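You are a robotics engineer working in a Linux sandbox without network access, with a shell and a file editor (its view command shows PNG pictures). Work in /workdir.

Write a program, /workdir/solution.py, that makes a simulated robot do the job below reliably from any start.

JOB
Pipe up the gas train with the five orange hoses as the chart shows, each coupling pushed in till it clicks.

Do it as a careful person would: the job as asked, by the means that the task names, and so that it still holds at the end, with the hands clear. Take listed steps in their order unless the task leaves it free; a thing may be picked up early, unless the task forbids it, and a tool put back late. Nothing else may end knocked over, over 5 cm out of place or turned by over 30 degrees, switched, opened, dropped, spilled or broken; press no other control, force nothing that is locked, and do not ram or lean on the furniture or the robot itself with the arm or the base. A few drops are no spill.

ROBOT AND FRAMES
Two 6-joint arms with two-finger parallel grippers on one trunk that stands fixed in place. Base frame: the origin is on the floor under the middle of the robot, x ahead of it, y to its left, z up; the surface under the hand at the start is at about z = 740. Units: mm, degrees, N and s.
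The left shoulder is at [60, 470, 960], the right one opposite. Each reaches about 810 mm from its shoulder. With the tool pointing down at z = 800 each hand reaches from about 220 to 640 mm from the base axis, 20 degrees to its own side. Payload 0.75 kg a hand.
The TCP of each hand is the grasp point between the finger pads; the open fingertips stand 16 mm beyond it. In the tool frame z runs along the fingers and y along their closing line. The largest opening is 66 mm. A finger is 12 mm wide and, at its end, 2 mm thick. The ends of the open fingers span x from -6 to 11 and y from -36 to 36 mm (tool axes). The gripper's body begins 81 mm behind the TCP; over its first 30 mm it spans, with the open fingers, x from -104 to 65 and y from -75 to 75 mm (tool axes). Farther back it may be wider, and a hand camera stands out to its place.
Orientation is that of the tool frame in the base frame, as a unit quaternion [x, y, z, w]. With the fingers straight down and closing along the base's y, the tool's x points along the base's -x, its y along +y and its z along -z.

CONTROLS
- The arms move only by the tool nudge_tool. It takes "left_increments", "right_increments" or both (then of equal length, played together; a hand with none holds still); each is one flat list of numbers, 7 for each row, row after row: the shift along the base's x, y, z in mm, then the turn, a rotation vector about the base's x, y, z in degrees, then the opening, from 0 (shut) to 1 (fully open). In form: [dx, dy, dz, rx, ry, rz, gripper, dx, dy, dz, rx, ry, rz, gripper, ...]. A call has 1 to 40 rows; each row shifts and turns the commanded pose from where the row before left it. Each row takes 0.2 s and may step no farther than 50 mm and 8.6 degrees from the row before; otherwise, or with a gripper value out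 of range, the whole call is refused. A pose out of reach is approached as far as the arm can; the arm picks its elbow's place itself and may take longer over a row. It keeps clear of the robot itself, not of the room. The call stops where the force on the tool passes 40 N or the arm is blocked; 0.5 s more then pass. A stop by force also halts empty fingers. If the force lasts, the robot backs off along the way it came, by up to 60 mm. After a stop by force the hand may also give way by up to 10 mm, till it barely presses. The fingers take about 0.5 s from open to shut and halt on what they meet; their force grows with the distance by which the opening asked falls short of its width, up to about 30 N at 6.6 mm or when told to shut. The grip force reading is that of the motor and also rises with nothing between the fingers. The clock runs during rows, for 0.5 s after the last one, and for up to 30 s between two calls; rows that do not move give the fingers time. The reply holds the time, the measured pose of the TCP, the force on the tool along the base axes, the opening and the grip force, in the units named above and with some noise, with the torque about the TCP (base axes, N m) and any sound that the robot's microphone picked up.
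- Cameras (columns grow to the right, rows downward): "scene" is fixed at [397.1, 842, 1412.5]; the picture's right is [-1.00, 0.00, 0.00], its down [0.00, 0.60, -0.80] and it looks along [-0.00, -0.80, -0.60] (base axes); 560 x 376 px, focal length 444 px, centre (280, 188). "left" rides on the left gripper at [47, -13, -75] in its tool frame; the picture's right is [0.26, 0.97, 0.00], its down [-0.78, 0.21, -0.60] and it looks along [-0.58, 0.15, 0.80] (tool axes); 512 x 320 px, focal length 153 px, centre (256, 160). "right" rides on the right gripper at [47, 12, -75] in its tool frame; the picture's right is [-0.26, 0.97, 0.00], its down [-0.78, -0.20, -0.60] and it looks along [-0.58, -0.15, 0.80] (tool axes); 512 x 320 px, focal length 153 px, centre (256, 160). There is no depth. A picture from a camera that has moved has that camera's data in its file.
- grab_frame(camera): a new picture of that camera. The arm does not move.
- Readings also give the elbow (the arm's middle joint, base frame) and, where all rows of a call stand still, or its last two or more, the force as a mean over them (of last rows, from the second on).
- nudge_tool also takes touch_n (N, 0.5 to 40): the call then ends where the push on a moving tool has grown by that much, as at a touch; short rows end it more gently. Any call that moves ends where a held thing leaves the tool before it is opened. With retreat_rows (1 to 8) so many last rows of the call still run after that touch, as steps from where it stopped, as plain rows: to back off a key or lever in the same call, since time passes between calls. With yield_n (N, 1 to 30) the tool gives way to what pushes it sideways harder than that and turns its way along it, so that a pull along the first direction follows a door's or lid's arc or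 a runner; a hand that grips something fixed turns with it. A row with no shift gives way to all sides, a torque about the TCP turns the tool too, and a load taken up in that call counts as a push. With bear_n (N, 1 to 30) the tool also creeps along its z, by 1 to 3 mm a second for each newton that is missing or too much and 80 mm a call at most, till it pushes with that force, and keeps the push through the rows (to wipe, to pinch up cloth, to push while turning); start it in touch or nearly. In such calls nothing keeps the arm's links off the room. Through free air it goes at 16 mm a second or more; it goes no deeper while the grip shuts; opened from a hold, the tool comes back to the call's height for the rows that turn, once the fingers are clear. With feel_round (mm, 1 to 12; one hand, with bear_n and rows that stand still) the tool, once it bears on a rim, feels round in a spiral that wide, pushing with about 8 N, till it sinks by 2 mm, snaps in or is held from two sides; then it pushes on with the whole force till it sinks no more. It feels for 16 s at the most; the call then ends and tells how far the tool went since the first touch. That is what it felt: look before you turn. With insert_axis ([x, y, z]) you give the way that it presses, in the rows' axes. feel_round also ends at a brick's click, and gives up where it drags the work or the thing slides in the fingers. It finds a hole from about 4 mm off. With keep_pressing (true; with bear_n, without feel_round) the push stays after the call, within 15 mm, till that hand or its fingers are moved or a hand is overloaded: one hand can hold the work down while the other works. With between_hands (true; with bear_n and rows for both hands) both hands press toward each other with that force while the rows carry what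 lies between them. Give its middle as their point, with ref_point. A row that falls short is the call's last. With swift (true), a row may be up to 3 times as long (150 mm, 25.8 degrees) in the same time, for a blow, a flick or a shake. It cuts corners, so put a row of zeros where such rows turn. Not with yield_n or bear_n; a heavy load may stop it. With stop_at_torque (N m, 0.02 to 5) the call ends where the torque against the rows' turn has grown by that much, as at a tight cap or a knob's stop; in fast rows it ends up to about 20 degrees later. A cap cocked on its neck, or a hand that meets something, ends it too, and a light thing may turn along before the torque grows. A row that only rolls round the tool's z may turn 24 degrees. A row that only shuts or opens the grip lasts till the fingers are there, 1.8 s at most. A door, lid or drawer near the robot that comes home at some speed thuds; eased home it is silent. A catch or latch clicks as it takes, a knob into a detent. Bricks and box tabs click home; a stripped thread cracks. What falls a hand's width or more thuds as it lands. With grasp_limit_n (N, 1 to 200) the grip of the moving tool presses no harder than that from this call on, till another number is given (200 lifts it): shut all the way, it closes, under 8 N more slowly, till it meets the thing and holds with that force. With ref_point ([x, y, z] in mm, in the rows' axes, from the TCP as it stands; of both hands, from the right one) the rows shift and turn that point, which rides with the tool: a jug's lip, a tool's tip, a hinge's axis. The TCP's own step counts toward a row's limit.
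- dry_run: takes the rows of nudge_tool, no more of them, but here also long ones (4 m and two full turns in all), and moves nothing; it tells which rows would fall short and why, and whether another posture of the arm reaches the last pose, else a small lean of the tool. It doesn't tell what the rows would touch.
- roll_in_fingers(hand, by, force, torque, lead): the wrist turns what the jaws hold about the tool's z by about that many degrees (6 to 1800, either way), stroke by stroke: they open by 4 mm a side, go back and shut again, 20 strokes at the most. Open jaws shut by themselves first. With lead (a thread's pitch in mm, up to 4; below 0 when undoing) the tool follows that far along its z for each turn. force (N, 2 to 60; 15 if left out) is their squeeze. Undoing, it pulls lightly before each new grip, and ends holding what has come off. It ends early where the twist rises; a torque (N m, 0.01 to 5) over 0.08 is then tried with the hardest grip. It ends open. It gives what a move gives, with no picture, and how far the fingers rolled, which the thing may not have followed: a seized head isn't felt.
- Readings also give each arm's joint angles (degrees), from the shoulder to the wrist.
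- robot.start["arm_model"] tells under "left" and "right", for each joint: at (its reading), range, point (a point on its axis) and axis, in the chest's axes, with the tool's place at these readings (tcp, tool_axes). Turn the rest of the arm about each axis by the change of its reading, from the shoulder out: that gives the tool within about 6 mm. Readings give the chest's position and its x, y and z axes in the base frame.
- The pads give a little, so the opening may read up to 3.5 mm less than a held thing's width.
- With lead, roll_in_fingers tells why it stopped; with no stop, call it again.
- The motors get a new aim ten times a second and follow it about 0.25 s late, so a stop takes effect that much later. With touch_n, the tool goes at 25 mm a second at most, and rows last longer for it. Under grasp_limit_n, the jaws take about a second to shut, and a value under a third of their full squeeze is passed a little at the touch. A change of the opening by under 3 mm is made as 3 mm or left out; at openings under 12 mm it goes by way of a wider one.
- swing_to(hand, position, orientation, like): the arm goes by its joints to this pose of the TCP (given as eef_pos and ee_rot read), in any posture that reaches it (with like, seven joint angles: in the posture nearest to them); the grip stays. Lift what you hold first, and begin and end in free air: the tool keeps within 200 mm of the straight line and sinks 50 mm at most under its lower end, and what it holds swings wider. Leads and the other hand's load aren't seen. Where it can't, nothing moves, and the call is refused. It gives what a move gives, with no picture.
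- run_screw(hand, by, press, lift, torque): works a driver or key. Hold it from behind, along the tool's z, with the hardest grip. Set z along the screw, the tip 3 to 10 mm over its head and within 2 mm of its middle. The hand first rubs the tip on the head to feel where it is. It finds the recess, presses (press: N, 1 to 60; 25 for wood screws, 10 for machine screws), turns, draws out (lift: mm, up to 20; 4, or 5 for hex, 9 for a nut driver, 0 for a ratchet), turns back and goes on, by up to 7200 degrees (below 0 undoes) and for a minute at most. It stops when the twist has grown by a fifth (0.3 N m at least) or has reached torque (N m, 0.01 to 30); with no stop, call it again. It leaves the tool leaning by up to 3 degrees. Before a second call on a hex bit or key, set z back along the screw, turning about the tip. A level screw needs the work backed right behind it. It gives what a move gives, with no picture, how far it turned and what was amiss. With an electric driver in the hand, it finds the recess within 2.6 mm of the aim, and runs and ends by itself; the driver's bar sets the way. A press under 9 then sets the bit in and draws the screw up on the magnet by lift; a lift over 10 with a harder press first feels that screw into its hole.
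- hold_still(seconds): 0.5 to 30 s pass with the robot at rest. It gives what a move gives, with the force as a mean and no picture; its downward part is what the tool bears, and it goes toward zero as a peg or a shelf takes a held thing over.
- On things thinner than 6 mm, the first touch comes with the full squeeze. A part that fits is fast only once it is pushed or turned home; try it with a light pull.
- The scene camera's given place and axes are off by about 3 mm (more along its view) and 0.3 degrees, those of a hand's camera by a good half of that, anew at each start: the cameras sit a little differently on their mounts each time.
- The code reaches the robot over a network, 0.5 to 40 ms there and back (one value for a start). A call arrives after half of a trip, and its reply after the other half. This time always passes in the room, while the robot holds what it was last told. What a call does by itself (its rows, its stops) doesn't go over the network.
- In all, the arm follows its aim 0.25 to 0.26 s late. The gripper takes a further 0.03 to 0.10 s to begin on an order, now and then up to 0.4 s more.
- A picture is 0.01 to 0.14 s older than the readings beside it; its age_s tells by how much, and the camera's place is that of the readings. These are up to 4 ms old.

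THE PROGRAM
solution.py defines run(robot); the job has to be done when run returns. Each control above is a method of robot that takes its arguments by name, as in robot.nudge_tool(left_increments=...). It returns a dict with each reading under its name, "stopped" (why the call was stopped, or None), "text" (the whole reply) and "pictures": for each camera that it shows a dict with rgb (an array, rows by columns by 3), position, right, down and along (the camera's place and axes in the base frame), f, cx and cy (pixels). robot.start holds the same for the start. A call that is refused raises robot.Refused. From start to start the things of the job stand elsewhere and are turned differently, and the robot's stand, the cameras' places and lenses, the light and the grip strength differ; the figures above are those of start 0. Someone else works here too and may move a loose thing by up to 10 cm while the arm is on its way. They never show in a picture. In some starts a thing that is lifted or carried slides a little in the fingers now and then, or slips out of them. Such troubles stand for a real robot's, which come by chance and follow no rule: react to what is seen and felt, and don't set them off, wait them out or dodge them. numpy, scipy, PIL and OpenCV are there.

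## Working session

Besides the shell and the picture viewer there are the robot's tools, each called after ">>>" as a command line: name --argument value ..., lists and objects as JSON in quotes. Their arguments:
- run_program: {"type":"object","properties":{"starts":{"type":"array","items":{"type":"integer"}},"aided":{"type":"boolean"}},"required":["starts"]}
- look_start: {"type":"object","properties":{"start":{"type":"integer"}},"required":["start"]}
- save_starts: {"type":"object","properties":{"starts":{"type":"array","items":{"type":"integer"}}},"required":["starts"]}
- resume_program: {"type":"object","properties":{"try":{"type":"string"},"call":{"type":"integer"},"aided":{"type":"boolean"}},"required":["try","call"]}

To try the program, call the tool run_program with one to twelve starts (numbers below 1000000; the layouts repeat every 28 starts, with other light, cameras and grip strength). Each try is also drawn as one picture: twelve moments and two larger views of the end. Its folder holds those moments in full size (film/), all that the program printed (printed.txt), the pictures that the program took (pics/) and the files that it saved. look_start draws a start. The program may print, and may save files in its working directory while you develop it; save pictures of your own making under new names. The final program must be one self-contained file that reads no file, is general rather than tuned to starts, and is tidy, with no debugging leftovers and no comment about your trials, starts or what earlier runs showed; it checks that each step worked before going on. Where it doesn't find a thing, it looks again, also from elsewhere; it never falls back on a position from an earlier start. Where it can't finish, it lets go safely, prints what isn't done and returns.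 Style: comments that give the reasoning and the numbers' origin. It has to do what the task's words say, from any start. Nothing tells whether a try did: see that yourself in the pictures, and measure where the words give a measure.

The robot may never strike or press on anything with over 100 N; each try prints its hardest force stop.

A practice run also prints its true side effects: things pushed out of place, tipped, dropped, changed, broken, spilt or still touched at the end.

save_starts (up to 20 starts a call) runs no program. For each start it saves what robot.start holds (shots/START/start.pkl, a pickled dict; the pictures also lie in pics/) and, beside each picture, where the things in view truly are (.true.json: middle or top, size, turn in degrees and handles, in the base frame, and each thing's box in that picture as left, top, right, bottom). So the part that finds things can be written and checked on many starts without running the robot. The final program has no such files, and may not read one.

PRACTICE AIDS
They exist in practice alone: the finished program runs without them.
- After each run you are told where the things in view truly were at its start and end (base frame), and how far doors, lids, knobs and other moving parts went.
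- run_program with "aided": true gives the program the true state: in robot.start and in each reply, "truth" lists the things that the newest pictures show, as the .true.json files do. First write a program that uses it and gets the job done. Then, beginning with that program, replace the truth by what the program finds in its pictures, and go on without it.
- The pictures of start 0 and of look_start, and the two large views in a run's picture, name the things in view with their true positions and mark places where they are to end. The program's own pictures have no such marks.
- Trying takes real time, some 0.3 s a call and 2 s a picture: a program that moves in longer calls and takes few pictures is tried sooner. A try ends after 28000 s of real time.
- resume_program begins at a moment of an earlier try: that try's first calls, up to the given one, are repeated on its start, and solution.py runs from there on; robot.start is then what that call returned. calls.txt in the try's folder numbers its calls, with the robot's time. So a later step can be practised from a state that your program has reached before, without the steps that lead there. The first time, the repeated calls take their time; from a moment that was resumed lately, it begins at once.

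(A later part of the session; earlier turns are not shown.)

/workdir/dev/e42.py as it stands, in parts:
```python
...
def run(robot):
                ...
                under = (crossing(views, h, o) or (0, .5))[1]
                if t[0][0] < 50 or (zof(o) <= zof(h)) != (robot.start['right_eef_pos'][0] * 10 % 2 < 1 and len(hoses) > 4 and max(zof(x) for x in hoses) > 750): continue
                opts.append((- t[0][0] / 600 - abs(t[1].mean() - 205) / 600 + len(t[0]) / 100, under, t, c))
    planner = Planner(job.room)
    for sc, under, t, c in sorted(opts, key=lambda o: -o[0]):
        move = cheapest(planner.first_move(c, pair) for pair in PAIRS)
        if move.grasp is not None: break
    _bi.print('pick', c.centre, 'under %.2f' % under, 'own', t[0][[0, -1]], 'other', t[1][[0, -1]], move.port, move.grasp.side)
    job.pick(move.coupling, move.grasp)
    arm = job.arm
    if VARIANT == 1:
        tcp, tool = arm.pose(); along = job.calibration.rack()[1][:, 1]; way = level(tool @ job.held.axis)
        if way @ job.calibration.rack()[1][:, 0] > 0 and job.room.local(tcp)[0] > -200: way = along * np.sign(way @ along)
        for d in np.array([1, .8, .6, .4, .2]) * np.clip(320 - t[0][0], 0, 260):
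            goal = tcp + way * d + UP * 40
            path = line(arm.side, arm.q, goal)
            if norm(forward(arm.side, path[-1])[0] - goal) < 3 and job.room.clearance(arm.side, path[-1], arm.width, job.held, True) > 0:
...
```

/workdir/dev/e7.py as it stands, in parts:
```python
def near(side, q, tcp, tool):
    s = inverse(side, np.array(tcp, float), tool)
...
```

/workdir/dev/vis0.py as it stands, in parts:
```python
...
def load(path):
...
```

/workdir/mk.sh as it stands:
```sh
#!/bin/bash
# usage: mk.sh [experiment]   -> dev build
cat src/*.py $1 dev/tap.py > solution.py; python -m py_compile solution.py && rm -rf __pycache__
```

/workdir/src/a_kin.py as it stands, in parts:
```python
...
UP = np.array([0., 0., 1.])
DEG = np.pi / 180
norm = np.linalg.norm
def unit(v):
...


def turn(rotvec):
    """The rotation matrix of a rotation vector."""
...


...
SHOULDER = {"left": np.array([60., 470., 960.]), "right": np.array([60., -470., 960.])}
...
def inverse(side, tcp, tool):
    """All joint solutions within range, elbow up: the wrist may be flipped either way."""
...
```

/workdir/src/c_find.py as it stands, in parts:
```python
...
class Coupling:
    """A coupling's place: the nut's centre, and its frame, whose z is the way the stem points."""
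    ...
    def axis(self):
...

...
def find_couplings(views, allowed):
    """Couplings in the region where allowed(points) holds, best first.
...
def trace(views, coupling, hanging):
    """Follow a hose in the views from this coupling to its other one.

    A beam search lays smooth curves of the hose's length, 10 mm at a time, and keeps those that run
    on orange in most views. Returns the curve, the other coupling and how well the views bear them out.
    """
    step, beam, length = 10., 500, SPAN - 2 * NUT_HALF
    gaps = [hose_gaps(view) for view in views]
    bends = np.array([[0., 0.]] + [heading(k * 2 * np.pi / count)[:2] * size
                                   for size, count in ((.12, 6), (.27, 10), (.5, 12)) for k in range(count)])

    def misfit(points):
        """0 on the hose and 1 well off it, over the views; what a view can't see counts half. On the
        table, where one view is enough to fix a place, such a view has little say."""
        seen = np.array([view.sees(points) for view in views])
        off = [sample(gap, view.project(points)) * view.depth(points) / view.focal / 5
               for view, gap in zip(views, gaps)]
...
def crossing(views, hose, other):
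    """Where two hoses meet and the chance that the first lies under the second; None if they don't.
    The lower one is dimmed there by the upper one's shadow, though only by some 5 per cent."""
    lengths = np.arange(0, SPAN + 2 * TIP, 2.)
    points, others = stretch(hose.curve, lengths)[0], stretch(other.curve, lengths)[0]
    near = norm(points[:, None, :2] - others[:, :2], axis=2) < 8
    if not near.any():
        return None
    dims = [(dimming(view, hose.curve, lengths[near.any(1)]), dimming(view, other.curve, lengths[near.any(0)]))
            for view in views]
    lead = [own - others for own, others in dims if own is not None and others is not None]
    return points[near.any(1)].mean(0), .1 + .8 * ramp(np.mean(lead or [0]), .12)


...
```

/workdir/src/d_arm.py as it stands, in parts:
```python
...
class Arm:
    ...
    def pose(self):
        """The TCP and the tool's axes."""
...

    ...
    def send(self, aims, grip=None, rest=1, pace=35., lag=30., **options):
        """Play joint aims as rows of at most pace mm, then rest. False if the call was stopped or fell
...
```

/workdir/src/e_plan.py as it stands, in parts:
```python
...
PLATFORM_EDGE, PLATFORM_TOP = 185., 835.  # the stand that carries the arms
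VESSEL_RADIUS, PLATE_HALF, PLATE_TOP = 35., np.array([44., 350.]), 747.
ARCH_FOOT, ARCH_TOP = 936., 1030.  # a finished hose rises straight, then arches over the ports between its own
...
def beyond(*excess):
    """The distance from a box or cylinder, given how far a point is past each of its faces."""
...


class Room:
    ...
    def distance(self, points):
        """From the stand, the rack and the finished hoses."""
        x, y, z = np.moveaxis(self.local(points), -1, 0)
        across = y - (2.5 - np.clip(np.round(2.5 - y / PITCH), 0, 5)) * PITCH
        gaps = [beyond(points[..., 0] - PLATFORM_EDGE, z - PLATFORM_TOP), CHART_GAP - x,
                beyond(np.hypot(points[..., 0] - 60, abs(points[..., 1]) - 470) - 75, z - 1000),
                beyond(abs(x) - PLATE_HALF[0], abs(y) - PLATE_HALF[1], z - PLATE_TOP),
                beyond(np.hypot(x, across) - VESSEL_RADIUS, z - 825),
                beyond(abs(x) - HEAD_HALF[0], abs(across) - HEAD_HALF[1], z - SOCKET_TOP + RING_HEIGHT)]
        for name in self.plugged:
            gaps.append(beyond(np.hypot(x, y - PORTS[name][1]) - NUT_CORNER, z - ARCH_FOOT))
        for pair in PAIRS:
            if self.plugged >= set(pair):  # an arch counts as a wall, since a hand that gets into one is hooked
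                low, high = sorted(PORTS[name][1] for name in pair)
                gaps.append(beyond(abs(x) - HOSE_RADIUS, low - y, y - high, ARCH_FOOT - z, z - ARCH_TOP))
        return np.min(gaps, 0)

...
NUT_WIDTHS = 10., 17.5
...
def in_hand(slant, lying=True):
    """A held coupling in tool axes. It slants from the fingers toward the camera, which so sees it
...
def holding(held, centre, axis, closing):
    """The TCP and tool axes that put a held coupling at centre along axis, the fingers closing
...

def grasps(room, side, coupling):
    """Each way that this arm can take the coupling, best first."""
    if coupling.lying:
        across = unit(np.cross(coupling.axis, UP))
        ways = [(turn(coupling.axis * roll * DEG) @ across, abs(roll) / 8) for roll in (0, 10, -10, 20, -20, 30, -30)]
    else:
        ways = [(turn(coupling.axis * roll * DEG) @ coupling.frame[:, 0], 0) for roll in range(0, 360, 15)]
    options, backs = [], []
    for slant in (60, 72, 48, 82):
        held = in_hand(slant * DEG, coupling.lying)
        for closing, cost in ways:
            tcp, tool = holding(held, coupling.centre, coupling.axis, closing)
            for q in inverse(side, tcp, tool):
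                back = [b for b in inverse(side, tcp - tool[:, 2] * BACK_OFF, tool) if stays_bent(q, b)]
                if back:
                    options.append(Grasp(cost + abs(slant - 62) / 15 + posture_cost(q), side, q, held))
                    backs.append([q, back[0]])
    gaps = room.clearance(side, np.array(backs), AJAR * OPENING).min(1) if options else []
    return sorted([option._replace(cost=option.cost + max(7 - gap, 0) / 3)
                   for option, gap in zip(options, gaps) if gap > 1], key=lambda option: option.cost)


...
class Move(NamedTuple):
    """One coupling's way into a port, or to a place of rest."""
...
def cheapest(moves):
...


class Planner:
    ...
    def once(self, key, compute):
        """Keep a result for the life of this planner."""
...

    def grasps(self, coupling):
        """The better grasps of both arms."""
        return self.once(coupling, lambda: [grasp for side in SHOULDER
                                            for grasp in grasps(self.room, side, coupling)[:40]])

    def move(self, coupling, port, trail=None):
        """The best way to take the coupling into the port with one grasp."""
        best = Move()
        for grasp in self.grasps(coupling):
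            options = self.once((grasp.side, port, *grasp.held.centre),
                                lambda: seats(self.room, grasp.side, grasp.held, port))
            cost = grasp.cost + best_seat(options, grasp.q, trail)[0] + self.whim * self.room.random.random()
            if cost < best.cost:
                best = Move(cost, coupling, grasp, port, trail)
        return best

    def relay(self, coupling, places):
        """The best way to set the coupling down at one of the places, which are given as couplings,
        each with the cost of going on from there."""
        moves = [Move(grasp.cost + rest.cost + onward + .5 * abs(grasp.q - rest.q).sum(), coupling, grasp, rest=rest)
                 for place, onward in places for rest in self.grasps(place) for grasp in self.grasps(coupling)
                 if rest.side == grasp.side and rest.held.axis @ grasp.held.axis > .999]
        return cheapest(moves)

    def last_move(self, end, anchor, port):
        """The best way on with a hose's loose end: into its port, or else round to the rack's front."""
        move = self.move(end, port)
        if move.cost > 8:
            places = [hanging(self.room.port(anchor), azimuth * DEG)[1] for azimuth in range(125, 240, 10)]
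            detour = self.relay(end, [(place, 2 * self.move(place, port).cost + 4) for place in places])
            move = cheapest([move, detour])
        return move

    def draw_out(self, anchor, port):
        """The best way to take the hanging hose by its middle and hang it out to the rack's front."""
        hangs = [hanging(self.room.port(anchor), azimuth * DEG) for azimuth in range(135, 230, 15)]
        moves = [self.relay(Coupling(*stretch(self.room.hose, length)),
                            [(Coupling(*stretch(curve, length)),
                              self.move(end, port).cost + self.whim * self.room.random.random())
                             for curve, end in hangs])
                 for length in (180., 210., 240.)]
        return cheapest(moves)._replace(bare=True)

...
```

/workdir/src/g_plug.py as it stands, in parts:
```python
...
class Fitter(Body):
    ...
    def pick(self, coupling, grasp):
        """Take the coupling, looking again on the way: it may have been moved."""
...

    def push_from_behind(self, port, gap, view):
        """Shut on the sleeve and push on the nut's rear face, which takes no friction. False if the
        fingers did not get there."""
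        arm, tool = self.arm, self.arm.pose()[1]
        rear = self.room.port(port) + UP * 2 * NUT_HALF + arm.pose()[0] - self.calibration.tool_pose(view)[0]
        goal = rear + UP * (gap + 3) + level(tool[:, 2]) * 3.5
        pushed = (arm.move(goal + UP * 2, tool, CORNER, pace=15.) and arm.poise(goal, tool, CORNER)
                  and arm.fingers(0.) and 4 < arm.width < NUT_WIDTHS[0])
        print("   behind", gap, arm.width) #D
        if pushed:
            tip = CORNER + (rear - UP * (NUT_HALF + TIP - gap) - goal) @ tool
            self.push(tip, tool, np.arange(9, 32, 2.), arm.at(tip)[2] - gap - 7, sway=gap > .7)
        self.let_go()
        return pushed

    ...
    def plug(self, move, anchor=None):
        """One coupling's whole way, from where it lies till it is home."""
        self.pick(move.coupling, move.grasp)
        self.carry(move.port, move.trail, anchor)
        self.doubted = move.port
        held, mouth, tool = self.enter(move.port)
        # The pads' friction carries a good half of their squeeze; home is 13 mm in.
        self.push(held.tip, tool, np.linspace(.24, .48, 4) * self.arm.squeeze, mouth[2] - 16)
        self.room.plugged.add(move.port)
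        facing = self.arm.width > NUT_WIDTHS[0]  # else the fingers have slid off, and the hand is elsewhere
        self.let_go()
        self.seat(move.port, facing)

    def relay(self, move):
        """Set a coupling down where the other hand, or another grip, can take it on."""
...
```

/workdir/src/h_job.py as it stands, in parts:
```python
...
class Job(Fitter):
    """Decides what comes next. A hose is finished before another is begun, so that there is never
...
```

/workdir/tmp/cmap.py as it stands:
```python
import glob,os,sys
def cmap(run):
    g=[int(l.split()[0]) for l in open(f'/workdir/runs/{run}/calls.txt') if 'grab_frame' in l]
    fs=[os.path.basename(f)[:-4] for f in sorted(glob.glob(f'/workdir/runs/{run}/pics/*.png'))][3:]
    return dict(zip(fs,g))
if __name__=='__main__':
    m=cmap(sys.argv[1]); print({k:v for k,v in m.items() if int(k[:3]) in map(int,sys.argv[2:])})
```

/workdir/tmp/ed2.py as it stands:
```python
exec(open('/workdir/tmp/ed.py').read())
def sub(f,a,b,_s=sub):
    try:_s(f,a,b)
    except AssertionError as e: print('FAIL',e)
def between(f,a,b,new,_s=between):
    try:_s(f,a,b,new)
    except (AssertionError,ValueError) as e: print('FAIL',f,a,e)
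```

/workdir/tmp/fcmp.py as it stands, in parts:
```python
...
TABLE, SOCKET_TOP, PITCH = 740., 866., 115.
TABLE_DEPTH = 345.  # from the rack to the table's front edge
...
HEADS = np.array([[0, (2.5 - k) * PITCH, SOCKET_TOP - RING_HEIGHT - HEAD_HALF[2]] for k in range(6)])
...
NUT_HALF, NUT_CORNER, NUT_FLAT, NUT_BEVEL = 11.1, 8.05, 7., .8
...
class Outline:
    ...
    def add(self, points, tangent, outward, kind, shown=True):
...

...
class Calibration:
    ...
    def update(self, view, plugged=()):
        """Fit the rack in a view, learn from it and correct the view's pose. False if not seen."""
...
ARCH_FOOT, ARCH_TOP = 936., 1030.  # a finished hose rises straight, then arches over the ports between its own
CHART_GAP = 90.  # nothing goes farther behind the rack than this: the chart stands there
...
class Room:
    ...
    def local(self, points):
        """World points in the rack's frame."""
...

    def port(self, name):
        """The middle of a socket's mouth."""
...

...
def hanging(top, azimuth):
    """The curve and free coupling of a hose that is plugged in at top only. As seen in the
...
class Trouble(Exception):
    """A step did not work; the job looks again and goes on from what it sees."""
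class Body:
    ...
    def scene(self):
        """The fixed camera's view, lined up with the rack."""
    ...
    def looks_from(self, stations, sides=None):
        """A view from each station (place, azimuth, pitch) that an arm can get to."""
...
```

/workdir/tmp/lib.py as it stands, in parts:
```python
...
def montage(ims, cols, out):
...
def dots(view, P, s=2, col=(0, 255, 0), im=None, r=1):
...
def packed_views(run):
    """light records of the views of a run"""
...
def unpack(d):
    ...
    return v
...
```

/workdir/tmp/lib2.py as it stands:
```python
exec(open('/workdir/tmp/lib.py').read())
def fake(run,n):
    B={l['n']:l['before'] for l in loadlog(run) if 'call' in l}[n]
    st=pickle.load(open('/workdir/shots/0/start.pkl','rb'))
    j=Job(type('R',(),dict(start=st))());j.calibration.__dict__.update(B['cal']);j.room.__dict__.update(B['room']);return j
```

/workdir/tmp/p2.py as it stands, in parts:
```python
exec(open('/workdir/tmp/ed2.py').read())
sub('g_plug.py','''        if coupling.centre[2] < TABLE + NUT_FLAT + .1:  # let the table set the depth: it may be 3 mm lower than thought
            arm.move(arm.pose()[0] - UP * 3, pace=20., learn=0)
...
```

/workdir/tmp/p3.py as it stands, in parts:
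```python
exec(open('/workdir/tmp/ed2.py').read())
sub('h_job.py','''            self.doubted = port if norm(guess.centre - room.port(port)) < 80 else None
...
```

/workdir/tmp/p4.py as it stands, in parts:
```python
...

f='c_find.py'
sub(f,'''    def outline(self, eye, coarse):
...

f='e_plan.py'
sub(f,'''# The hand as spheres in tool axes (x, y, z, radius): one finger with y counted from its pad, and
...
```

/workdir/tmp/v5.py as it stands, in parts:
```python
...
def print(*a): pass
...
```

>>> run_program --starts '[10,38,66,59986,15]' --aided true

```text
start 10: the program ran to its end; ended at 72 s after 56 calls; force stops 0; side effects: gas hose2 b is still touched; picture: runs/044_start10/film.png
truly, at the start (base frame, mm): gas hose middle [251.0, 101.0, 744.0]; hose coupling middle [278.0, 281.0, 747.0], turned -9.0 degrees; hose coupling middle [221.0, -78.0, 747.0], turned 171.0 degrees; gas hose middle [374.0, 5.0, 745.0]; hose coupling middle [356.0, 186.0, 747.0], turned 4.0 degrees; hose coupling middle [397.0, -175.0, 751.0], turned -171.0 degrees; gas hose middle [411.0, 30.0, 751.0]; hose coupling middle [438.0, 209.0, 748.0], turned -14.0 degrees; hose coupling middle [372.0, -146.0, 748.0], turned 176.0 degrees; gas hose middle [387.0, -135.0, 747.0]; hose coupling middle [429.0, 41.0, 748.0], turned -16.0 degrees; hose coupling middle [339.0, -310.0, 747.0], turned 163.0 degrees; gas hose middle [408.0, 73.0, 746.0]; hose coupling middle [391.0, 252.0, 748.0], turned 9.0 degrees; hose coupling middle [407.0, -108.0, 748.0], turned -179.0 degrees; hose chart middle [678.0, -73.0, 913.0], turned -99.0 degrees
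truly, at the end (base frame, mm): gas hose middle [251.0, 101.0, 744.0]; hose coupling middle [278.0, 281.0, 747.0], turned -9.0 degrees; hose coupling middle [221.0, -78.0, 747.0], turned 171.0 degrees; gas hose middle [354.0, 46.0, 745.0]; hose coupling middle [319.0, 224.0, 747.0], turned 9.0 degrees; hose coupling middle [393.0, -131.0, 751.0], turned -166.0 degrees; gas hose middle [492.0, 83.0, 874.0]; hose coupling middle [455.0, 210.0, 759.0], turned -65.0 degrees; hose coupling middle [504.0, -25.0, 902.0], turned -138.0 degrees; gas hose middle [400.0, -68.0, 744.0]; hose coupling middle [449.0, 107.0, 747.0], turned -15.0 degrees; hose coupling middle [346.0, -241.0, 747.0], turned 163.0 degrees; gas hose middle [473.0, 100.0, 830.0]; hose coupling middle [414.0, 241.0, 752.0], turned 54.0 degrees; hose chart middle [678.0, -73.0, 913.0], turned -99.0 degrees; reactor lid middle [455.0, 555.0, 760.0], turned -90.0 degrees
pick [ 376.1 -146.5  745.8] under 0.88 own [120. 264.] other [192. 332.] DRYER IN right
draw 200.0 True True
heights [7, 7, 7, 7, 7, 11, 12, 19, 91, 162]
real 95 s, 56 calls

start 38: the program ran to its end; ended at 75 s after 61 calls; force stops 0; side effects: gas hose2 b is still touched; picture: runs/044_start38/film.png
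truly, at the start (base frame, mm): gas hose middle [251.0, 101.0, 744.0]; hose coupling middle [278.0, 281.0, 747.0], turned -9.0 degrees; hose coupling middle [221.0, -78.0, 747.0], turned 171.0 degrees; gas hose middle [374.0, 5.0, 745.0]; hose coupling middle [356.0, 186.0, 747.0], turned 4.0 degrees; hose coupling middle [397.0, -175.0, 751.0], turned -171.0 degrees; gas hose middle [411.0, 30.0, 751.0]; hose coupling middle [438.0, 209.0, 748.0], turned -14.0 degrees; hose coupling middle [372.0, -146.0, 748.0], turned 176.0 degrees; gas hose middle [387.0, -135.0, 747.0]; hose coupling middle [429.0, 41.0, 748.0], turned -16.0 degrees; hose coupling middle [339.0, -310.0, 747.0], turned 163.0 degrees; gas hose middle [408.0, 73.0, 746.0]; hose coupling middle [391.0, 252.0, 748.0], turned 9.0 degrees; hose coupling middle [407.0, -108.0, 748.0], turned -179.0 degrees; hose chart middle [678.0, -73.0, 913.0], turned -99.0 degrees
truly, at the end (base frame, mm): gas hose middle [251.0, 101.0, 744.0]; hose coupling middle [278.0, 281.0, 747.0], turned -9.0 degrees; hose coupling middle [221.0, -78.0, 747.0], turned 171.0 degrees; gas hose middle [335.0, -101.0, 745.0]; hose coupling middle [357.0, 79.0, 747.0], turned -5.0 degrees; hose coupling middle [305.0, -280.0, 752.0], turned 172.0 degrees; gas hose middle [498.0, 85.0, 879.0]; hose coupling middle [456.0, 208.0, 759.0], turned -51.0 degrees; hose coupling middle [507.0, -27.0, 903.0], turned -156.0 degrees; gas hose middle [315.0, -243.0, 748.0]; hose coupling middle [428.0, -100.0, 747.0], turned -39.0 degrees; gas hose middle [478.0, 108.0, 847.0]; hose coupling middle [411.0, 241.0, 754.0], turned 23.0 degrees; hose coupling middle [491.0, -50.0, 894.0], turned 171.0 degrees; hose chart middle [678.0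, -73.0, 913.0], turned -99.0 degrees; sealing ring middle [285.0, 570.0, 746.0], turned -90.0 degrees
pick [ 373.5 -146.9  751.4] under 0.83 own [116. 268.] other [188. 340.] DRYER IN right
draw 204.0 True True
heights [7, 7, 7, 7, 12, 14, 19, 153, 163]
real 99 s, 61 calls

start 66: the program ran to its end; ended at 74 s after 59 calls; force stops 0; side effects: gas hose4 b is still touched; gas hose2 b is still touched; picture: runs/044_start66/film.png
truly, at the start (base frame, mm): gas hose middle [251.0, 101.0, 744.0]; hose coupling middle [278.0, 281.0, 747.0], turned -9.0 degrees; hose coupling middle [221.0, -78.0, 747.0], turned 171.0 degrees; gas hose middle [374.0, 5.0, 745.0]; hose coupling middle [356.0, 186.0, 747.0], turned 4.0 degrees; hose coupling middle [397.0, -175.0, 751.0], turned -171.0 degrees; gas hose middle [411.0, 30.0, 751.0]; hose coupling middle [438.0, 209.0, 748.0], turned -14.0 degrees; hose coupling middle [372.0, -146.0, 748.0], turned 176.0 degrees; gas hose middle [387.0, -135.0, 747.0]; hose coupling middle [429.0, 41.0, 748.0], turned -16.0 degrees; hose coupling middle [339.0, -310.0, 747.0], turned 163.0 degrees; gas hose middle [408.0, 73.0, 746.0]; hose coupling middle [391.0, 252.0, 748.0], turned 9.0 degrees; hose coupling middle [407.0, -108.0, 748.0], turned -179.0 degrees; hose chart middle [678.0, -73.0, 913.0], turned -99.0 degrees
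truly, at the end (base frame, mm): gas hose middle [251.0, 101.0, 744.0]; hose coupling middle [278.0, 281.0, 747.0], turned -9.0 degrees; hose coupling middle [221.0, -78.0, 747.0], turned 171.0 degrees; gas hose middle [345.0, -125.0, 744.0]; hose coupling middle [358.0, 56.0, 747.0], turned -3.0 degrees; hose coupling middle [320.0, -305.0, 747.0], turned 171.0 degrees; gas hose middle [479.0, 60.0, 890.0]; hose coupling middle [468.0, 175.0, 774.0], turned 20.0 degrees; hose coupling middle [417.0, -77.0, 899.0], turned 131.0 degrees; gas hose middle [458.0, -5.0, 883.0]; hose coupling middle [563.0, 118.0, 927.0], turned 137.0 degrees; hose coupling middle [366.0, -88.0, 760.0], turned -18.0 degrees; gas hose middle [492.0, 84.0, 876.0]; hose coupling middle [438.0, 198.0, 757.0], turned 67.0 degrees; hose coupling middle [506.0, -25.0, 900.0], turned 113.0 degrees; hose chart middle [678.0, -73.0, 913.0], turned -99.0 degrees
pick [ 410.2 -110.5  753.1] under 0.42 own [124. 228.] other [140. 244.] DRYER IN right
draw 196.0 True True
heights [7, 7, 7, 7, 17, 20, 34, 159, 160, 187]
real 107 s, 59 calls

start 59986: the program ran to its end; ended at 80 s after 62 calls; force stops 0; side effects: gas hose4 b is still touched; picture: runs/044_start59986/film.png
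truly, at the start (base frame, mm): gas hose middle [251.0, 101.0, 744.0]; hose coupling middle [278.0, 281.0, 747.0], turned -9.0 degrees; hose coupling middle [221.0, -78.0, 747.0], turned 171.0 degrees; gas hose middle [374.0, 5.0, 745.0]; hose coupling middle [356.0, 186.0, 747.0], turned 4.0 degrees; hose coupling middle [397.0, -175.0, 751.0], turned -171.0 degrees; gas hose middle [411.0, 30.0, 751.0]; hose coupling middle [438.0, 209.0, 748.0], turned -14.0 degrees; hose coupling middle [372.0, -146.0, 748.0], turned 176.0 degrees; gas hose middle [387.0, -135.0, 747.0]; hose coupling middle [429.0, 41.0, 748.0], turned -16.0 degrees; hose coupling middle [339.0, -310.0, 747.0], turned 163.0 degrees; gas hose middle [408.0, 73.0, 746.0]; hose coupling middle [391.0, 252.0, 748.0], turned 9.0 degrees; hose coupling middle [407.0, -108.0, 748.0], turned -179.0 degrees; hose chart middle [678.0, -73.0, 913.0], turned -99.0 degrees
truly, at the end (base frame, mm): gas hose middle [251.0, 101.0, 744.0]; hose coupling middle [278.0, 281.0, 747.0], turned -9.0 degrees; hose coupling middle [221.0, -78.0, 747.0], turned 171.0 degrees; gas hose middle [350.0, -166.0, 744.0]; hose coupling middle [363.0, 15.0, 747.0], turned -3.0 degrees; hose coupling middle [326.0, -346.0, 747.0], turned 171.0 degrees; gas hose middle [478.0, 60.0, 880.0]; hose coupling middle [468.0, 189.0, 785.0], turned 41.0 degrees; hose coupling middle [419.0, -76.0, 862.0], turned 102.0 degrees; gas hose middle [463.0, -9.0, 878.0]; hose coupling middle [530.0, 138.0, 915.0], turned 158.0 degrees; hose coupling middle [391.0, -115.0, 759.0], turned -28.0 degrees; gas hose middle [496.0, 84.0, 875.0]; hose coupling middle [453.0, 205.0, 756.0], turned 76.0 degrees; hose coupling middle [507.0,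 -25.0, 900.0], turned 108.0 degrees; hose chart middle [678.0, -73.0, 913.0], turned -99.0 degrees
pick [ 410.2 -108.6  750.8] under 0.43 own [ 76. 224.] other [144. 292.] DRYER IN right
draw 244.0 True True
heights [7, 7, 7, 7, 16, 19, 45, 122, 160, 175]
real 116 s, 62 calls

start 15: the program ran to its end; ended at 67 s after 52 calls; force stops 0; side effects: gas hose4 a is still touched; picture: runs/044_start15/film.png
truly, at the start (base frame, mm): gas hose middle [316.0, 297.0, 744.0]; hose coupling middle [351.0, 475.0, 747.0], turned -12.0 degrees; hose coupling middle [277.0, 119.0, 747.0], turned 168.0 degrees; gas hose middle [327.0, -68.0, 744.0]; hose coupling middle [319.0, 113.0, 747.0], turned 2.0 degrees; hose coupling middle [332.0, -250.0, 747.0], turned -178.0 degrees; gas hose middle [388.0, 243.0, 744.0]; hose coupling middle [400.0, 424.0, 747.0], turned -4.0 degrees; hose coupling middle [373.0, 62.0, 747.0], turned 176.0 degrees; gas hose middle [460.0, 63.0, 747.0]; hose coupling middle [463.0, 245.0, 748.0], turned 0.0 degrees; hose coupling middle [449.0, -118.0, 747.0], turned 176.0 degrees; gas hose middle [473.0, 183.0, 744.0]; hose coupling middle [501.0, 362.0, 747.0], turned -9.0 degrees; hose coupling middle [443.0, 3.0, 747.0], turned 171.0 degrees; hose chart middle [757.0, -46.0, 913.0], turned -107.0 degrees
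truly, at the end (base frame, mm): gas hose middle [316.0, 297.0, 744.0]; hose coupling middle [351.0, 475.0, 747.0], turned -12.0 degrees; hose coupling middle [277.0, 119.0, 747.0], turned 168.0 degrees; gas hose middle [327.0, -68.0, 744.0]; hose coupling middle [319.0, 113.0, 747.0], turned 2.0 degrees; hose coupling middle [332.0, -250.0, 747.0], turned -178.0 degrees; gas hose middle [388.0, 243.0, 744.0]; hose coupling middle [400.0, 424.0, 747.0], turned -4.0 degrees; hose coupling middle [373.0, 62.0, 747.0], turned 176.0 degrees; gas hose middle [423.0, 68.0, 747.0]; hose coupling middle [422.0, 248.0, 747.0], turned -7.0 degrees; hose coupling middle [456.0, -110.0, 747.0], turned -161.0 degrees; gas hose middle [507.0, 165.0, 903.0]; hose coupling middle [554.0, 256.0, 898.0], turned 9.0 degrees; yellow tray middle [400.0, -505.0, 757.0], turned -90.0 degrees; hose chart middle [757.0, -46.0, 913.0], turned -107.0 degrees
pick [507.3 359.5 751.8] under 0.10 own [180. 380.] other [148. 348.] WASHER IN left
draw 140.0 True True
heights [7, 7, 7, 7, 7, 7, 7, 7, 23, 158]
real 72 s, 52 calls
```

```bash
cd /workdir && cat > tmp/p6.py <<'E'
exec(open('/workdir/tmp/ed2.py').read())
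# rack model
sub('e_plan.py',"VESSEL_RADIUS, PLATE_HALF, PLATE_TOP = 35., np.array([44., 350.]), 747.",
"VESSEL_RADII, VESSEL_TOP, FOOT_RADIUS, FOOT_TOP = np.array([21., 27, 27, 27, 27, 32]), 828., 34., 761.\nPLATE_HALF, PLATE_TOP = np.array([44., 350.]), 752.")
sub('e_plan.py',"        across = y - (2.5 - np.clip(np.round(2.5 - y / PITCH), 0, 5)) * PITCH\n",
"        nearest = np.clip(np.round(2.5 - y / PITCH), 0, 5).astype(int)\n        across = y - HEADS[nearest, 1]\n")
sub('e_plan.py',"                beyond(np.hypot(x, across) - VESSEL_RADIUS, z - 825),\n",
"                beyond(np.hypot(x, across) - FOOT_RADIUS, z - FOOT_TOP),\n                beyond(np.hypot(x, across) - VESSEL_RADII[nearest], z - VESSEL_TOP),\n")
# reversed grasps
between('e_plan.py','def grasps(room, side, coupling):','            for q in inverse(side, tcp, tool):\n                back','''def grasps(room, side, coupling, way):
    """Each way that this arm can take the coupling, best first: from the hose's side (way 1), or from
    the stem's (way -1), which is no use for plugging but needs no room behind the nut."""
    if coupling.lying:
        across = unit(np.cross(coupling.axis * way, UP))
        rolls = [(turn(coupling.axis * roll * DEG) @ across, abs(roll) / 8) for roll in (0, 10, -10, 20, -20, 30, -30)]
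    else:
        rolls = [(turn(coupling.axis * roll * DEG) @ coupling.frame[:, 0], 0) for roll in range(0, 360, 15)]
    options, backs = [], []
    for slant in (60, 72, 48, 82):
        held = in_hand(slant * DEG, coupling.lying)
        held = Coupling(held.centre, held.axis * way, held.frame[:, 1])
        for closing, cost in rolls:
            tcp, tool = holding(held, coupling.centre, coupling.axis, closing)
''')
between('e_plan.py','    def grasps(self, coupling):','    def move(self, coupling, port','''    def grasps(self, coupling, way=1):
        """The better grasps of both arms."""
        return self.once((coupling, way), lambda: [grasp for side in SHOULDER
                                                   for grasp in grasps(self.room, side, coupling, way)[:40]])

''')
between('e_plan.py','        moves = [Move(grasp.cost + rest.cost + onward','    def last_move(','''        return cheapest(Move(grasp.cost + rest.cost + onward + .5 * abs(grasp.q - rest.q).sum() + (way < 0)
                             + self.whim * self.room.random.random(), coupling, grasp, rest=rest)
                        for way in (1, -1) for grasp in self.grasps(coupling, way)
                        for place, onward in places for rest in self.grasps(place, way)
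                        if rest.side == grasp.side and rest.held.axis @ grasp.held.axis > .999)

''')
sub('e_plan.py',"for length in (180., 210., 240.)]","for length in np.arange(150., 301, 30)]")
# long overlaps say nothing
sub('c_find.py','''    The lower one is dimmed there by the upper one's shadow, though only by some 5 per cent."""''',
'''    The lower one is dimmed there by the upper one's shadow, though only by some 5 per cent; and where
    they run side by side for over 120 mm, that tells nothing."""''')
sub('c_find.py',"            for view in views]\n    lead =","            for view in views if np.ptp(lengths[near.any(1)]) < 120]\n    lead =")
# false entry
sub('g_plug.py','''    def push_from_behind(''','''    def play(self):
        """How far the hand goes when it is aimed 8 mm to either side, which is a push of some 3 N."""
        arm, places = self.arm, []
        (tcp, tool), aim = arm.pose(), arm.aim
        for aside in (8, -8):
            arm.move(tcp + tool[:, 1] * aside, tool, pace=8., learn=0)
            places.append(arm.pose()[0] @ tool[:, 1])
        arm.send([aim], pace=8.)
        print("   play %.1f" % (places[0] - places[1])) #D
        return places[0] - places[1]

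    def push_from_behind(''')
sub('g_plug.py','''        self.room.plugged.add(move.port)
        facing = self.arm.width > NUT_WIDTHS[0]  # else the fingers have slid off, and the hand is elsewhere
''','''        facing = self.arm.width > NUT_WIDTHS[0]  # else the fingers have slid off, and the hand is elsewhere
        if facing and not self.arm.clicked and self.play() > 9:
            raise Trouble("the stem has gone down beside the socket")
        self.room.plugged.add(move.port)
''')
E
python tmp/p6.py; grep -c "behind" runs/03[23]_start*/out.txt | head -30 | tr '\n' ' '; grep -h "SEATED" runs/03[23]*/out.txt | wc -l;  grep -h "   behind" runs/03[23]*/out.txt | wc -l
```

```text
runs/032_start11098/out.txt:4 runs/032_start13116/out.txt:3 runs/032_start14125/out.txt:4 runs/032_start15134/out.txt:5 runs/032_start16143/out.txt:4 runs/032_start17152/out.txt:5 runs/032_start18161/out.txt:1 runs/032_start19170/out.txt:4 runs/032_start20179/out.txt:3 runs/032_start21188/out.txt:6 runs/032_start22197/out.txt:4 runs/032_start7062/out.txt:7 runs/033_start16143/out.txt:3 runs/033_start18161/out.txt:6 runs/033_start23206/out.txt:3 runs/033_start24215/out.txt:4 runs/033_start25224/out.txt:5 runs/033_start26233/out.txt:5 runs/033_start27242/out.txt:4 runs/033_start28251/out.txt:5 runs/033_start30806/out.txt:5 runs/033_start30810/out.txt:2 runs/033_start30815/out.txt:9 runs/033_start30817/out.txt:4 238
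105
```

```bash
cd /workdir && cat > tmp/w2.py <<'E'
exec(open('/workdir/tmp/lib2.py').read())
import re
part=int(sys.argv[1])
runs=[os.path.basename(d) for d in sorted(glob.glob('/workdir/runs/03[238]_start*'))][part::2]
for run in runs[:8]:
    V=packed_views(run);txt=open(f'runs/{run}/out.txt').read()
    for m in re.finditer(r'\[(\d+)\] traced q (\S+) (\d+) \[(.*?)\]',txt):
        n,k=int(m[1]),int(m[3])
        if k>4: continue
        vs=[v for v in V if v['n']<=n][-k:];B=vs[-1]['before']
        j=Job(type('R',(),dict(start=pickle.load(open('/workdir/shots/0/start.pkl','rb'))))());j.calibration.__dict__.update(B['cal']);j.room.__dict__.update(B['room'])
        W=[unpack(v) for v in vs];t=time.time()
        def region(p):
            x,y,z=np.moveaxis(j.room.local(p),-1,0);return (x>-TABLE_DEPTH)&(x<CHART_GAP)&(abs(y)<500)&(z<ARCH_TOP)
        C=find_couplings(W,region)
        T=np.array([t_['centre'] for v in vs for t_ in v['truth'] or [] if t_['name']=='hose coupling'])
        out=[]
        for c in C:
            if c.centre[2]>TABLE+50 and all(norm(c.centre-j.room.port(p)-UP*NUT_HALF)>14 for p in j.room.plugged):
                out.append('%.2f%s@%s'%(c.score,'TRUE' if len(T) and norm(T-c.centre,axis=1).min()<12 else '',j.room.local(c.centre).round().astype(int).tolist()))
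        print(run,n,len(C),'%.1fs'%(time.time()-t),*out,flush=True)
E
python tmp/w2.py 0 > tmp/o1.txt & python tmp/w2.py 1 > tmp/o2.txt; wait; cat tmp/o1.txt tmp/o2.txt | awk 'NF>4' | cut -c1-200; cat tmp/o1.txt tmp/o2.txt | wc -l
```

```text
032_start11098 172 10 4.6s 0.26@[-22, 107, 1031]
032_start11098 309 9 4.5s 0.55TRUE@[-14, -60, 866] 0.21@[-180, 420, 977]
032_start14125 292 10 3.5s 0.21@[-15, 28, 880]
032_start14125 383 8 2.9s 0.48@[14, -167, 846] 0.24@[-22, 22, 1009]
032_start14125 486 12 3.7s 0.38@[-47, 231, 906] 0.30@[8, 36, 893] 0.26@[-13, 28, 997] 0.25@[-9, -85, 887]
032_start14125 591 10 4.7s 0.34@[-86, -141, 1004] 0.33@[-60, -79, 960] 0.27@[55, -174, 926] 0.25@[-62, -211, 1031] 0.21@[4, -174, 984]
032_start16143 186 8 3.1s 0.26@[-204, 164, 939]
032_start16143 272 9 4.3s 0.25@[-20, -107, 984]
032_start16143 389 9 4.2s 0.26@[-53, -29, 1021] 0.25TRUE@[-15, 235, 832] 0.21@[-52, -203, 909]
032_start16143 512 10 3.6s 0.46@[-6, 89, 885] 0.38@[37, 35, 916] 0.32@[-19, 97, 904] 0.27@[-52, -30, 1020]
032_start18161 155 6 2.4s 0.27@[17, 183, 869]
032_start18161 248 8 3.1s 0.20@[65, 83, 867]
032_start18161 334 7 3.0s 0.30@[-24, -271, 1010]
032_start20179 91 12 5.4s 0.28@[-64, 209, 1026] 0.21@[-108, 220, 1030]
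032_start20179 309 9 4.5s 0.29@[-73, 288, 984] 0.29@[-33, -47, 941]
032_start20179 409 8 3.6s 0.31@[-66, 199, 1013]
032_start20179 531 7 2.8s 0.34@[-45, -55, 971] 0.22@[57, -100, 947]
032_start22197 262 8 3.7s 0.27@[-183, -323, 867]
033_start16143 184 11 5.1s 0.61@[-117, 280, 1019] 0.36@[-196, 198, 1032] 0.34@[-110, 254, 1016]
033_start16143 293 11 4.5s 0.60@[-118, 281, 1020] 0.46@[-72, 208, 1032] 0.32@[-112, 258, 1019]
033_start16143 375 11 4.1s 0.25@[-46, -40, 1014] 0.21@[-95, 235, 985]
033_start16143 468 9 4.2s 0.33@[-10, 99, 886] 0.27@[-47, -43, 1017] 0.27@[22, 58, 932]
033_start23206 195 11 3.9s 0.20@[-26, -140, 1030]
033_start23206 324 11 3.5s 0.26@[-22, -83, 954] 0.22@[-30, -120, 1028]
033_start23206 424 10 4.4s 0.32@[16, -108, 973] 0.26@[-18, -80, 949]
033_start23206 513 8 2.2s 0.37@[-20, -90, 901] 0.24@[-34, -58, 923]
032_start13116 186 13 3.8s 0.65@[-52, 286, 958] 0.34@[-85, 324, 1012]
032_start13116 285 10 3.6s 0.43@[-89, 216, 1016] 0.31@[-84, 322, 1009]
032_start13116 376 9 3.3s 0.20@[-85, 331, 1017]
032_start15134 75 11 4.3s 0.21@[-100, -50, 983]
032_start15134 176 10 3.8s 0.22@[-71, -226, 1008]
032_start15134 291 7 3.3s 0.24@[-48, -354, 961]
032_start15134 420 11 4.2s 0.22@[-52, -236, 989]
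032_start15134 518 9 3.5s 0.36@[-12, -202, 894] 0.30@[12, -244, 846] 0.25@[-19, -340, 904] 0.21@[-38, 12, 953]
032_start17152 70 8 2.1s 0.25@[-4, -100, 881]
032_start17152 315 12 4.6s 0.23@[-8, -319, 1006]
032_start17152 413 12 3.6s 0.26@[-6, -224, 991] 0.25@[-72, -156, 1008] 0.24@[-7, -204, 930] 0.21@[39, -235, 941] 0.20@[-35, -125, 933]
032_start17152 528 8 3.1s 0.41@[-32, -170, 937] 0.36@[-72, -226, 999] 0.30@[-3, -215, 982] 0.23@[39, -234, 940]
032_start17152 648 11 3.9s 0.36@[-123, -218, 1026] 0.34@[-50, -263, 992]
032_start19170 92 8 3.7s 0.30@[-48, -195, 933]
032_start19170 430 6 3.6s 0.25@[-34, -168, 916]
032_start19170 544 9 2.7s 0.56@[15, -286, 856] 0.34@[-111, -189, 1006] 0.29@[2, -246, 1027] 0.29@[-33, 15, 1004]
032_start21188 75 9 4.5s 0.22@[-102, -328, 996]
032_start21188 187 8 3.3s 0.32@[-197, -354, 847] 0.21@[-47, -174, 951]
032_start21188 543 10 4.1s 0.26@[-50, -273, 1003] 0.22@[-156, -242, 915] 0.22@[-51, -10, 917]
033_start18161 285 10 3.9s 0.30@[-73, -66, 955] 0.21@[-33, 142, 844]
033_start18161 384 10 2.9s 0.23@[-2, -73, 972] 0.22@[-88, -228, 1022] 0.21@[57, -209, 927]
033_start18161 504 9 4.1s 0.22@[10, 261, 969] 0.21@[17, -13, 960]
033_start24215 71 6 1.7s 0.22@[-101, -265, 828]
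033_start24215 166 5 2.7s 0.28@[-108, -263, 847]
033_start24215 367 13 4.8s 0.24@[-25, -35, 930] 0.24@[56, 18, 894] 0.23@[13, -15, 947] 0.23@[-58, 33, 996] 0.22@[-37, 69, 991]
033_start24215 486 7 3.4s 0.36@[-33, 32, 954] 0.31@[-21, -35, 914] 0.29@[-53, 223, 907]
79
```

```bash
cd /workdir && python - <<'E'
s=open('dev/e42.py').read()
i=s.index("    job.pick(move.coupling")
s=s[:i]+'''    job.plug(move)
    room = job.room; top = room.port(move.port); room.hose = hanging(top, move.trail)[0]
    middle = room.hose[len(room.hose) // 2]
    x, y, t = top[0], middle[1], np.sign(middle[1] - top[1] + .1)
    job.looks_from([([x - 230, y - t * 150, 960], t * 40, 40), ([x - 240, y, 1040], 0, 38), ([x - 230, y + t * 100, 1000], -t * 25, 40)]); job.scene()
    robot.hold_still(seconds=.5); robot.hold_still(seconds=.5)
'''
open('dev/e43.py','w').write(s.replace('@V@','0'))
E
./mk.sh dev/e43.py; python tmp/cmap.py 037_start64975 $(seq 505 530); grep -n "" runs/037_start64975/printed.txt
```

```text
{'511_left': 464, '516_left': 469, '518_left': 471, '521_right': 474, '523_right': 476, '529_left': 481}
1:Looking again: the coupling is not where it was
2:Looking again: no loose coupling is seen within reach
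3:Looking again: the coupling is not where it was
4:Looking again: no loose coupling is seen within reach
5:Looking again: the hose's loose end is not seen within reach
6:Looking again: the hose's loose end is not seen within reach
7:Looking again: the hose's loose end is not seen within reach
8:Looking again: the hose's loose end is not seen within reach
9:Looking again: the hose's loose end is not seen within reach
```

>>> run_program --starts '[10,38,66]' --aided true

```text
start 10: the program ran to its end; ended at 111 s after 81 calls; force stops 0; side effects: none; picture: runs/045_start10/film.png
truly, at the start (base frame, mm): gas hose middle [251.0, 101.0, 744.0]; hose coupling middle [278.0, 281.0, 747.0], turned -9.0 degrees; hose coupling middle [221.0, -78.0, 747.0], turned 171.0 degrees; gas hose middle [374.0, 5.0, 745.0]; hose coupling middle [356.0, 186.0, 747.0], turned 4.0 degrees; hose coupling middle [397.0, -175.0, 751.0], turned -171.0 degrees; gas hose middle [411.0, 30.0, 751.0]; hose coupling middle [438.0, 209.0, 748.0], turned -14.0 degrees; hose coupling middle [372.0, -146.0, 748.0], turned 176.0 degrees; gas hose middle [387.0, -135.0, 747.0]; hose coupling middle [429.0, 41.0, 748.0], turned -16.0 degrees; hose coupling middle [339.0, -310.0, 747.0], turned 163.0 degrees; gas hose middle [408.0, 73.0, 746.0]; hose coupling middle [391.0, 252.0, 748.0], turned 9.0 degrees; hose coupling middle [407.0, -108.0, 748.0], turned -179.0 degrees; hose chart middle [678.0, -73.0, 913.0], turned -99.0 degrees
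truly, at the end (base frame, mm): gas hose middle [251.0, 101.0, 744.0]; hose coupling middle [278.0, 281.0, 747.0], turned -9.0 degrees; hose coupling middle [221.0, -78.0, 747.0], turned 171.0 degrees; gas hose middle [374.0, 4.0, 745.0]; hose coupling middle [353.0, 184.0, 747.0], turned 5.0 degrees; hose coupling middle [401.0, -176.0, 752.0], turned -167.0 degrees; gas hose middle [489.0, 90.0, 868.0]; hose coupling middle [455.0, 225.0, 758.0], turned -51.0 degrees; hose coupling middle [505.0, -25.0, 877.0], turned -140.0 degrees; gas hose middle [393.0, -137.0, 748.0]; hose coupling middle [435.0, 40.0, 747.0], turned -11.0 degrees; hose coupling middle [347.0, -312.0, 747.0], turned 165.0 degrees; gas hose middle [471.0, 116.0, 838.0]; hose coupling middle [400.0, 252.0, 752.0], turned 24.0 degrees; hose coupling middle [492.0, -44.0, 866.0], turned 180.0 degrees; yellow tray middle [350.0, -555.0, 757.0], turned -90.0 degrees
pick [ 374.1 -147.8  749.7] under 0.50 own [112. 264.] other [188. 344.] DRYER IN right
real 137 s, 81 calls

start 38: the program ran to its end; ended at 126 s after 93 calls; force stops 0; side effects: none; picture: runs/045_start38/film.png
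truly, at the start (base frame, mm): gas hose middle [251.0, 101.0, 744.0]; hose coupling middle [278.0, 281.0, 747.0], turned -9.0 degrees; hose coupling middle [221.0, -78.0, 747.0], turned 171.0 degrees; gas hose middle [374.0, 5.0, 745.0]; hose coupling middle [356.0, 186.0, 747.0], turned 4.0 degrees; hose coupling middle [397.0, -175.0, 751.0], turned -171.0 degrees; gas hose middle [411.0, 30.0, 751.0]; hose coupling middle [438.0, 209.0, 748.0], turned -14.0 degrees; hose coupling middle [372.0, -146.0, 748.0], turned 176.0 degrees; gas hose middle [387.0, -135.0, 747.0]; hose coupling middle [429.0, 41.0, 748.0], turned -16.0 degrees; hose coupling middle [339.0, -310.0, 747.0], turned 163.0 degrees; gas hose middle [408.0, 73.0, 746.0]; hose coupling middle [391.0, 252.0, 748.0], turned 9.0 degrees; hose coupling middle [407.0, -108.0, 748.0], turned -179.0 degrees; hose chart middle [678.0, -73.0, 913.0], turned -99.0 degrees
truly, at the end (base frame, mm): gas hose middle [251.0, 101.0, 744.0]; hose coupling middle [278.0, 281.0, 747.0], turned -9.0 degrees; hose coupling middle [221.0, -78.0, 747.0], turned 171.0 degrees; gas hose middle [376.0, 7.0, 745.0]; hose coupling middle [358.0, 187.0, 747.0], turned 6.0 degrees; hose coupling middle [396.0, -174.0, 750.0], turned -171.0 degrees; gas hose middle [486.0, 86.0, 866.0]; hose coupling middle [455.0, 222.0, 758.0], turned -64.0 degrees; hose coupling middle [505.0, -26.0, 877.0], turned -110.0 degrees; gas hose middle [390.0, -134.0, 748.0]; hose coupling middle [433.0, 43.0, 747.0], turned -13.0 degrees; hose coupling middle [347.0, -311.0, 747.0], turned 167.0 degrees; gas hose middle [467.0, 111.0, 836.0]; hose coupling middle [397.0, 249.0, 752.0], turned 25.0 degrees; hose coupling middle [492.0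, -50.0, 866.0], turned -179.0 degrees; yellow tray middle [350.0, -555.0, 757.0], turned -90.0 degrees
pick [ 376.  -146.8  749.3] under 0.50 own [108. 268.] other [188. 348.] DRYER IN right
real 146 s, 93 calls

start 66: the program ran to its end; ended at 99 s after 76 calls; force stops 0; side effects: none; picture: runs/045_start66/film.png
truly, at the start (base frame, mm): gas hose middle [251.0, 101.0, 744.0]; hose coupling middle [278.0, 281.0, 747.0], turned -9.0 degrees; hose coupling middle [221.0, -78.0, 747.0], turned 171.0 degrees; gas hose middle [374.0, 5.0, 745.0]; hose coupling middle [356.0, 186.0, 747.0], turned 4.0 degrees; hose coupling middle [397.0, -175.0, 751.0], turned -171.0 degrees; gas hose middle [411.0, 30.0, 751.0]; hose coupling middle [438.0, 209.0, 748.0], turned -14.0 degrees; hose coupling middle [372.0, -146.0, 748.0], turned 176.0 degrees; gas hose middle [387.0, -135.0, 747.0]; hose coupling middle [429.0, 41.0, 748.0], turned -16.0 degrees; hose coupling middle [339.0, -310.0, 747.0], turned 163.0 degrees; gas hose middle [408.0, 73.0, 746.0]; hose coupling middle [391.0, 252.0, 748.0], turned 9.0 degrees; hose coupling middle [407.0, -108.0, 748.0], turned -179.0 degrees; hose chart middle [678.0, -73.0, 913.0], turned -99.0 degrees
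truly, at the end (base frame, mm): gas hose middle [251.0, 101.0, 744.0]; hose coupling middle [278.0, 281.0, 747.0], turned -9.0 degrees; hose coupling middle [221.0, -78.0, 747.0], turned 171.0 degrees; gas hose middle [372.0, -10.0, 745.0]; hose coupling middle [356.0, 171.0, 747.0], turned 3.0 degrees; hose coupling middle [395.0, -190.0, 750.0], turned -169.0 degrees; gas hose middle [487.0, 21.0, 843.0]; hose coupling middle [617.0, 124.0, 871.0], turned 147.0 degrees; hose coupling middle [376.0, -87.0, 755.0], turned -93.0 degrees; gas hose middle [395.0, -153.0, 748.0]; hose coupling middle [450.0, 21.0, 747.0], turned 165.0 degrees; hose coupling middle [343.0, -327.0, 747.0], turned -18.0 degrees; gas hose middle [485.0, 58.0, 869.0]; hose coupling middle [505.0, 160.0, 877.0], turned 80.0 degrees; hose coupling middle [397.0, -39.0, 759.0], turned 138.0 degrees; yellow tray middle [350.0, -555.0, 757.0], turned -90.0 degrees
pick [397.6 248.5 748.2] under 0.50 own [188. 364.] other [144. 320.] WASHER OUT left
real 113 s, 76 calls
```

```bash
cd /workdir && cat > tmp/w3.py <<'E'
exec(open('/workdir/tmp/lib2.py').read())
ims=[]
for run in ['045_start10','045_start38','045_start66']:
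    V=packed_views(run)[-4:];B=V[-1]['before']
    j=Job(type('R',(),dict(start=pickle.load(open('/workdir/shots/0/start.pkl','rb'))))());j.calibration.__dict__.update(B['cal']);j.room.__dict__.update(B['room'])
    W=[unpack(v) for v in V]
    def region(p):
        x,y,z=np.moveaxis(j.room.local(p),-1,0);return (x>-TABLE_DEPTH)&(x<CHART_GAP+60)&(abs(y)<500)&(z<ARCH_TOP)
    C=find_couplings(W,region)
    print(run,[(round(c.score,2),c.centre.round().tolist(),c.axis.round(1).tolist()) for c in C if c.centre[2]>790])
    top=j.room.port(list(j.room.plugged)[0]);cu,g,q=trace(W,Coupling(top+UP*NUT_HALF,-UP),True);print(' trace',g.centre,g.axis,q)
    for v in W:
        im=dots(v,np.array([c.centre for c in C]),s=1.5 ,r=2);ims.append(im[:480,:768])
montage(ims[:3]+ims[8:11]+[ims[3],ims[7],ims[11]],3,'tmp/a.png')
E
python tmp/w3.py; grep -h "play\|SEATED\|Looking" runs/045*/out.txt
```

```text
045_start10 [(np.float64(0.59), [493.0, -49.0, 867.0], [-0.1, -1.0, -0.3]), (np.float64(0.28), [417.0, 183.0, 1002.0], [0.8, -0.6, 0.0])]
 trace [479.58 218.1  760.23] [ 0.67  0.49 -0.56] 0.9788127573928476
045_start38 [(np.float64(0.5), [491.0, -55.0, 869.0], [-0.4, -0.9, -0.0])]
 trace [462.04 220.9  762.61] [-0.17  0.9  -0.4 ] 0.9411940557280299
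045_start66 [(np.float64(0.48), [512.0, 156.0, 877.0], [-0.0, 0.1, -1.0]), (np.float64(0.42), [622.0, 119.0, 872.0], [0.8, 0.5, -0.3])]
 trace [400.8  -41.73 759.11] [-0.53 -0.38 -0.76] 0.9370310087352457
[68] SEATED DRYER IN True 0.0 0
[78] SEATED DRYER IN True -0.2 0
[64] SEATED WASHER OUT True -0.0 0
```

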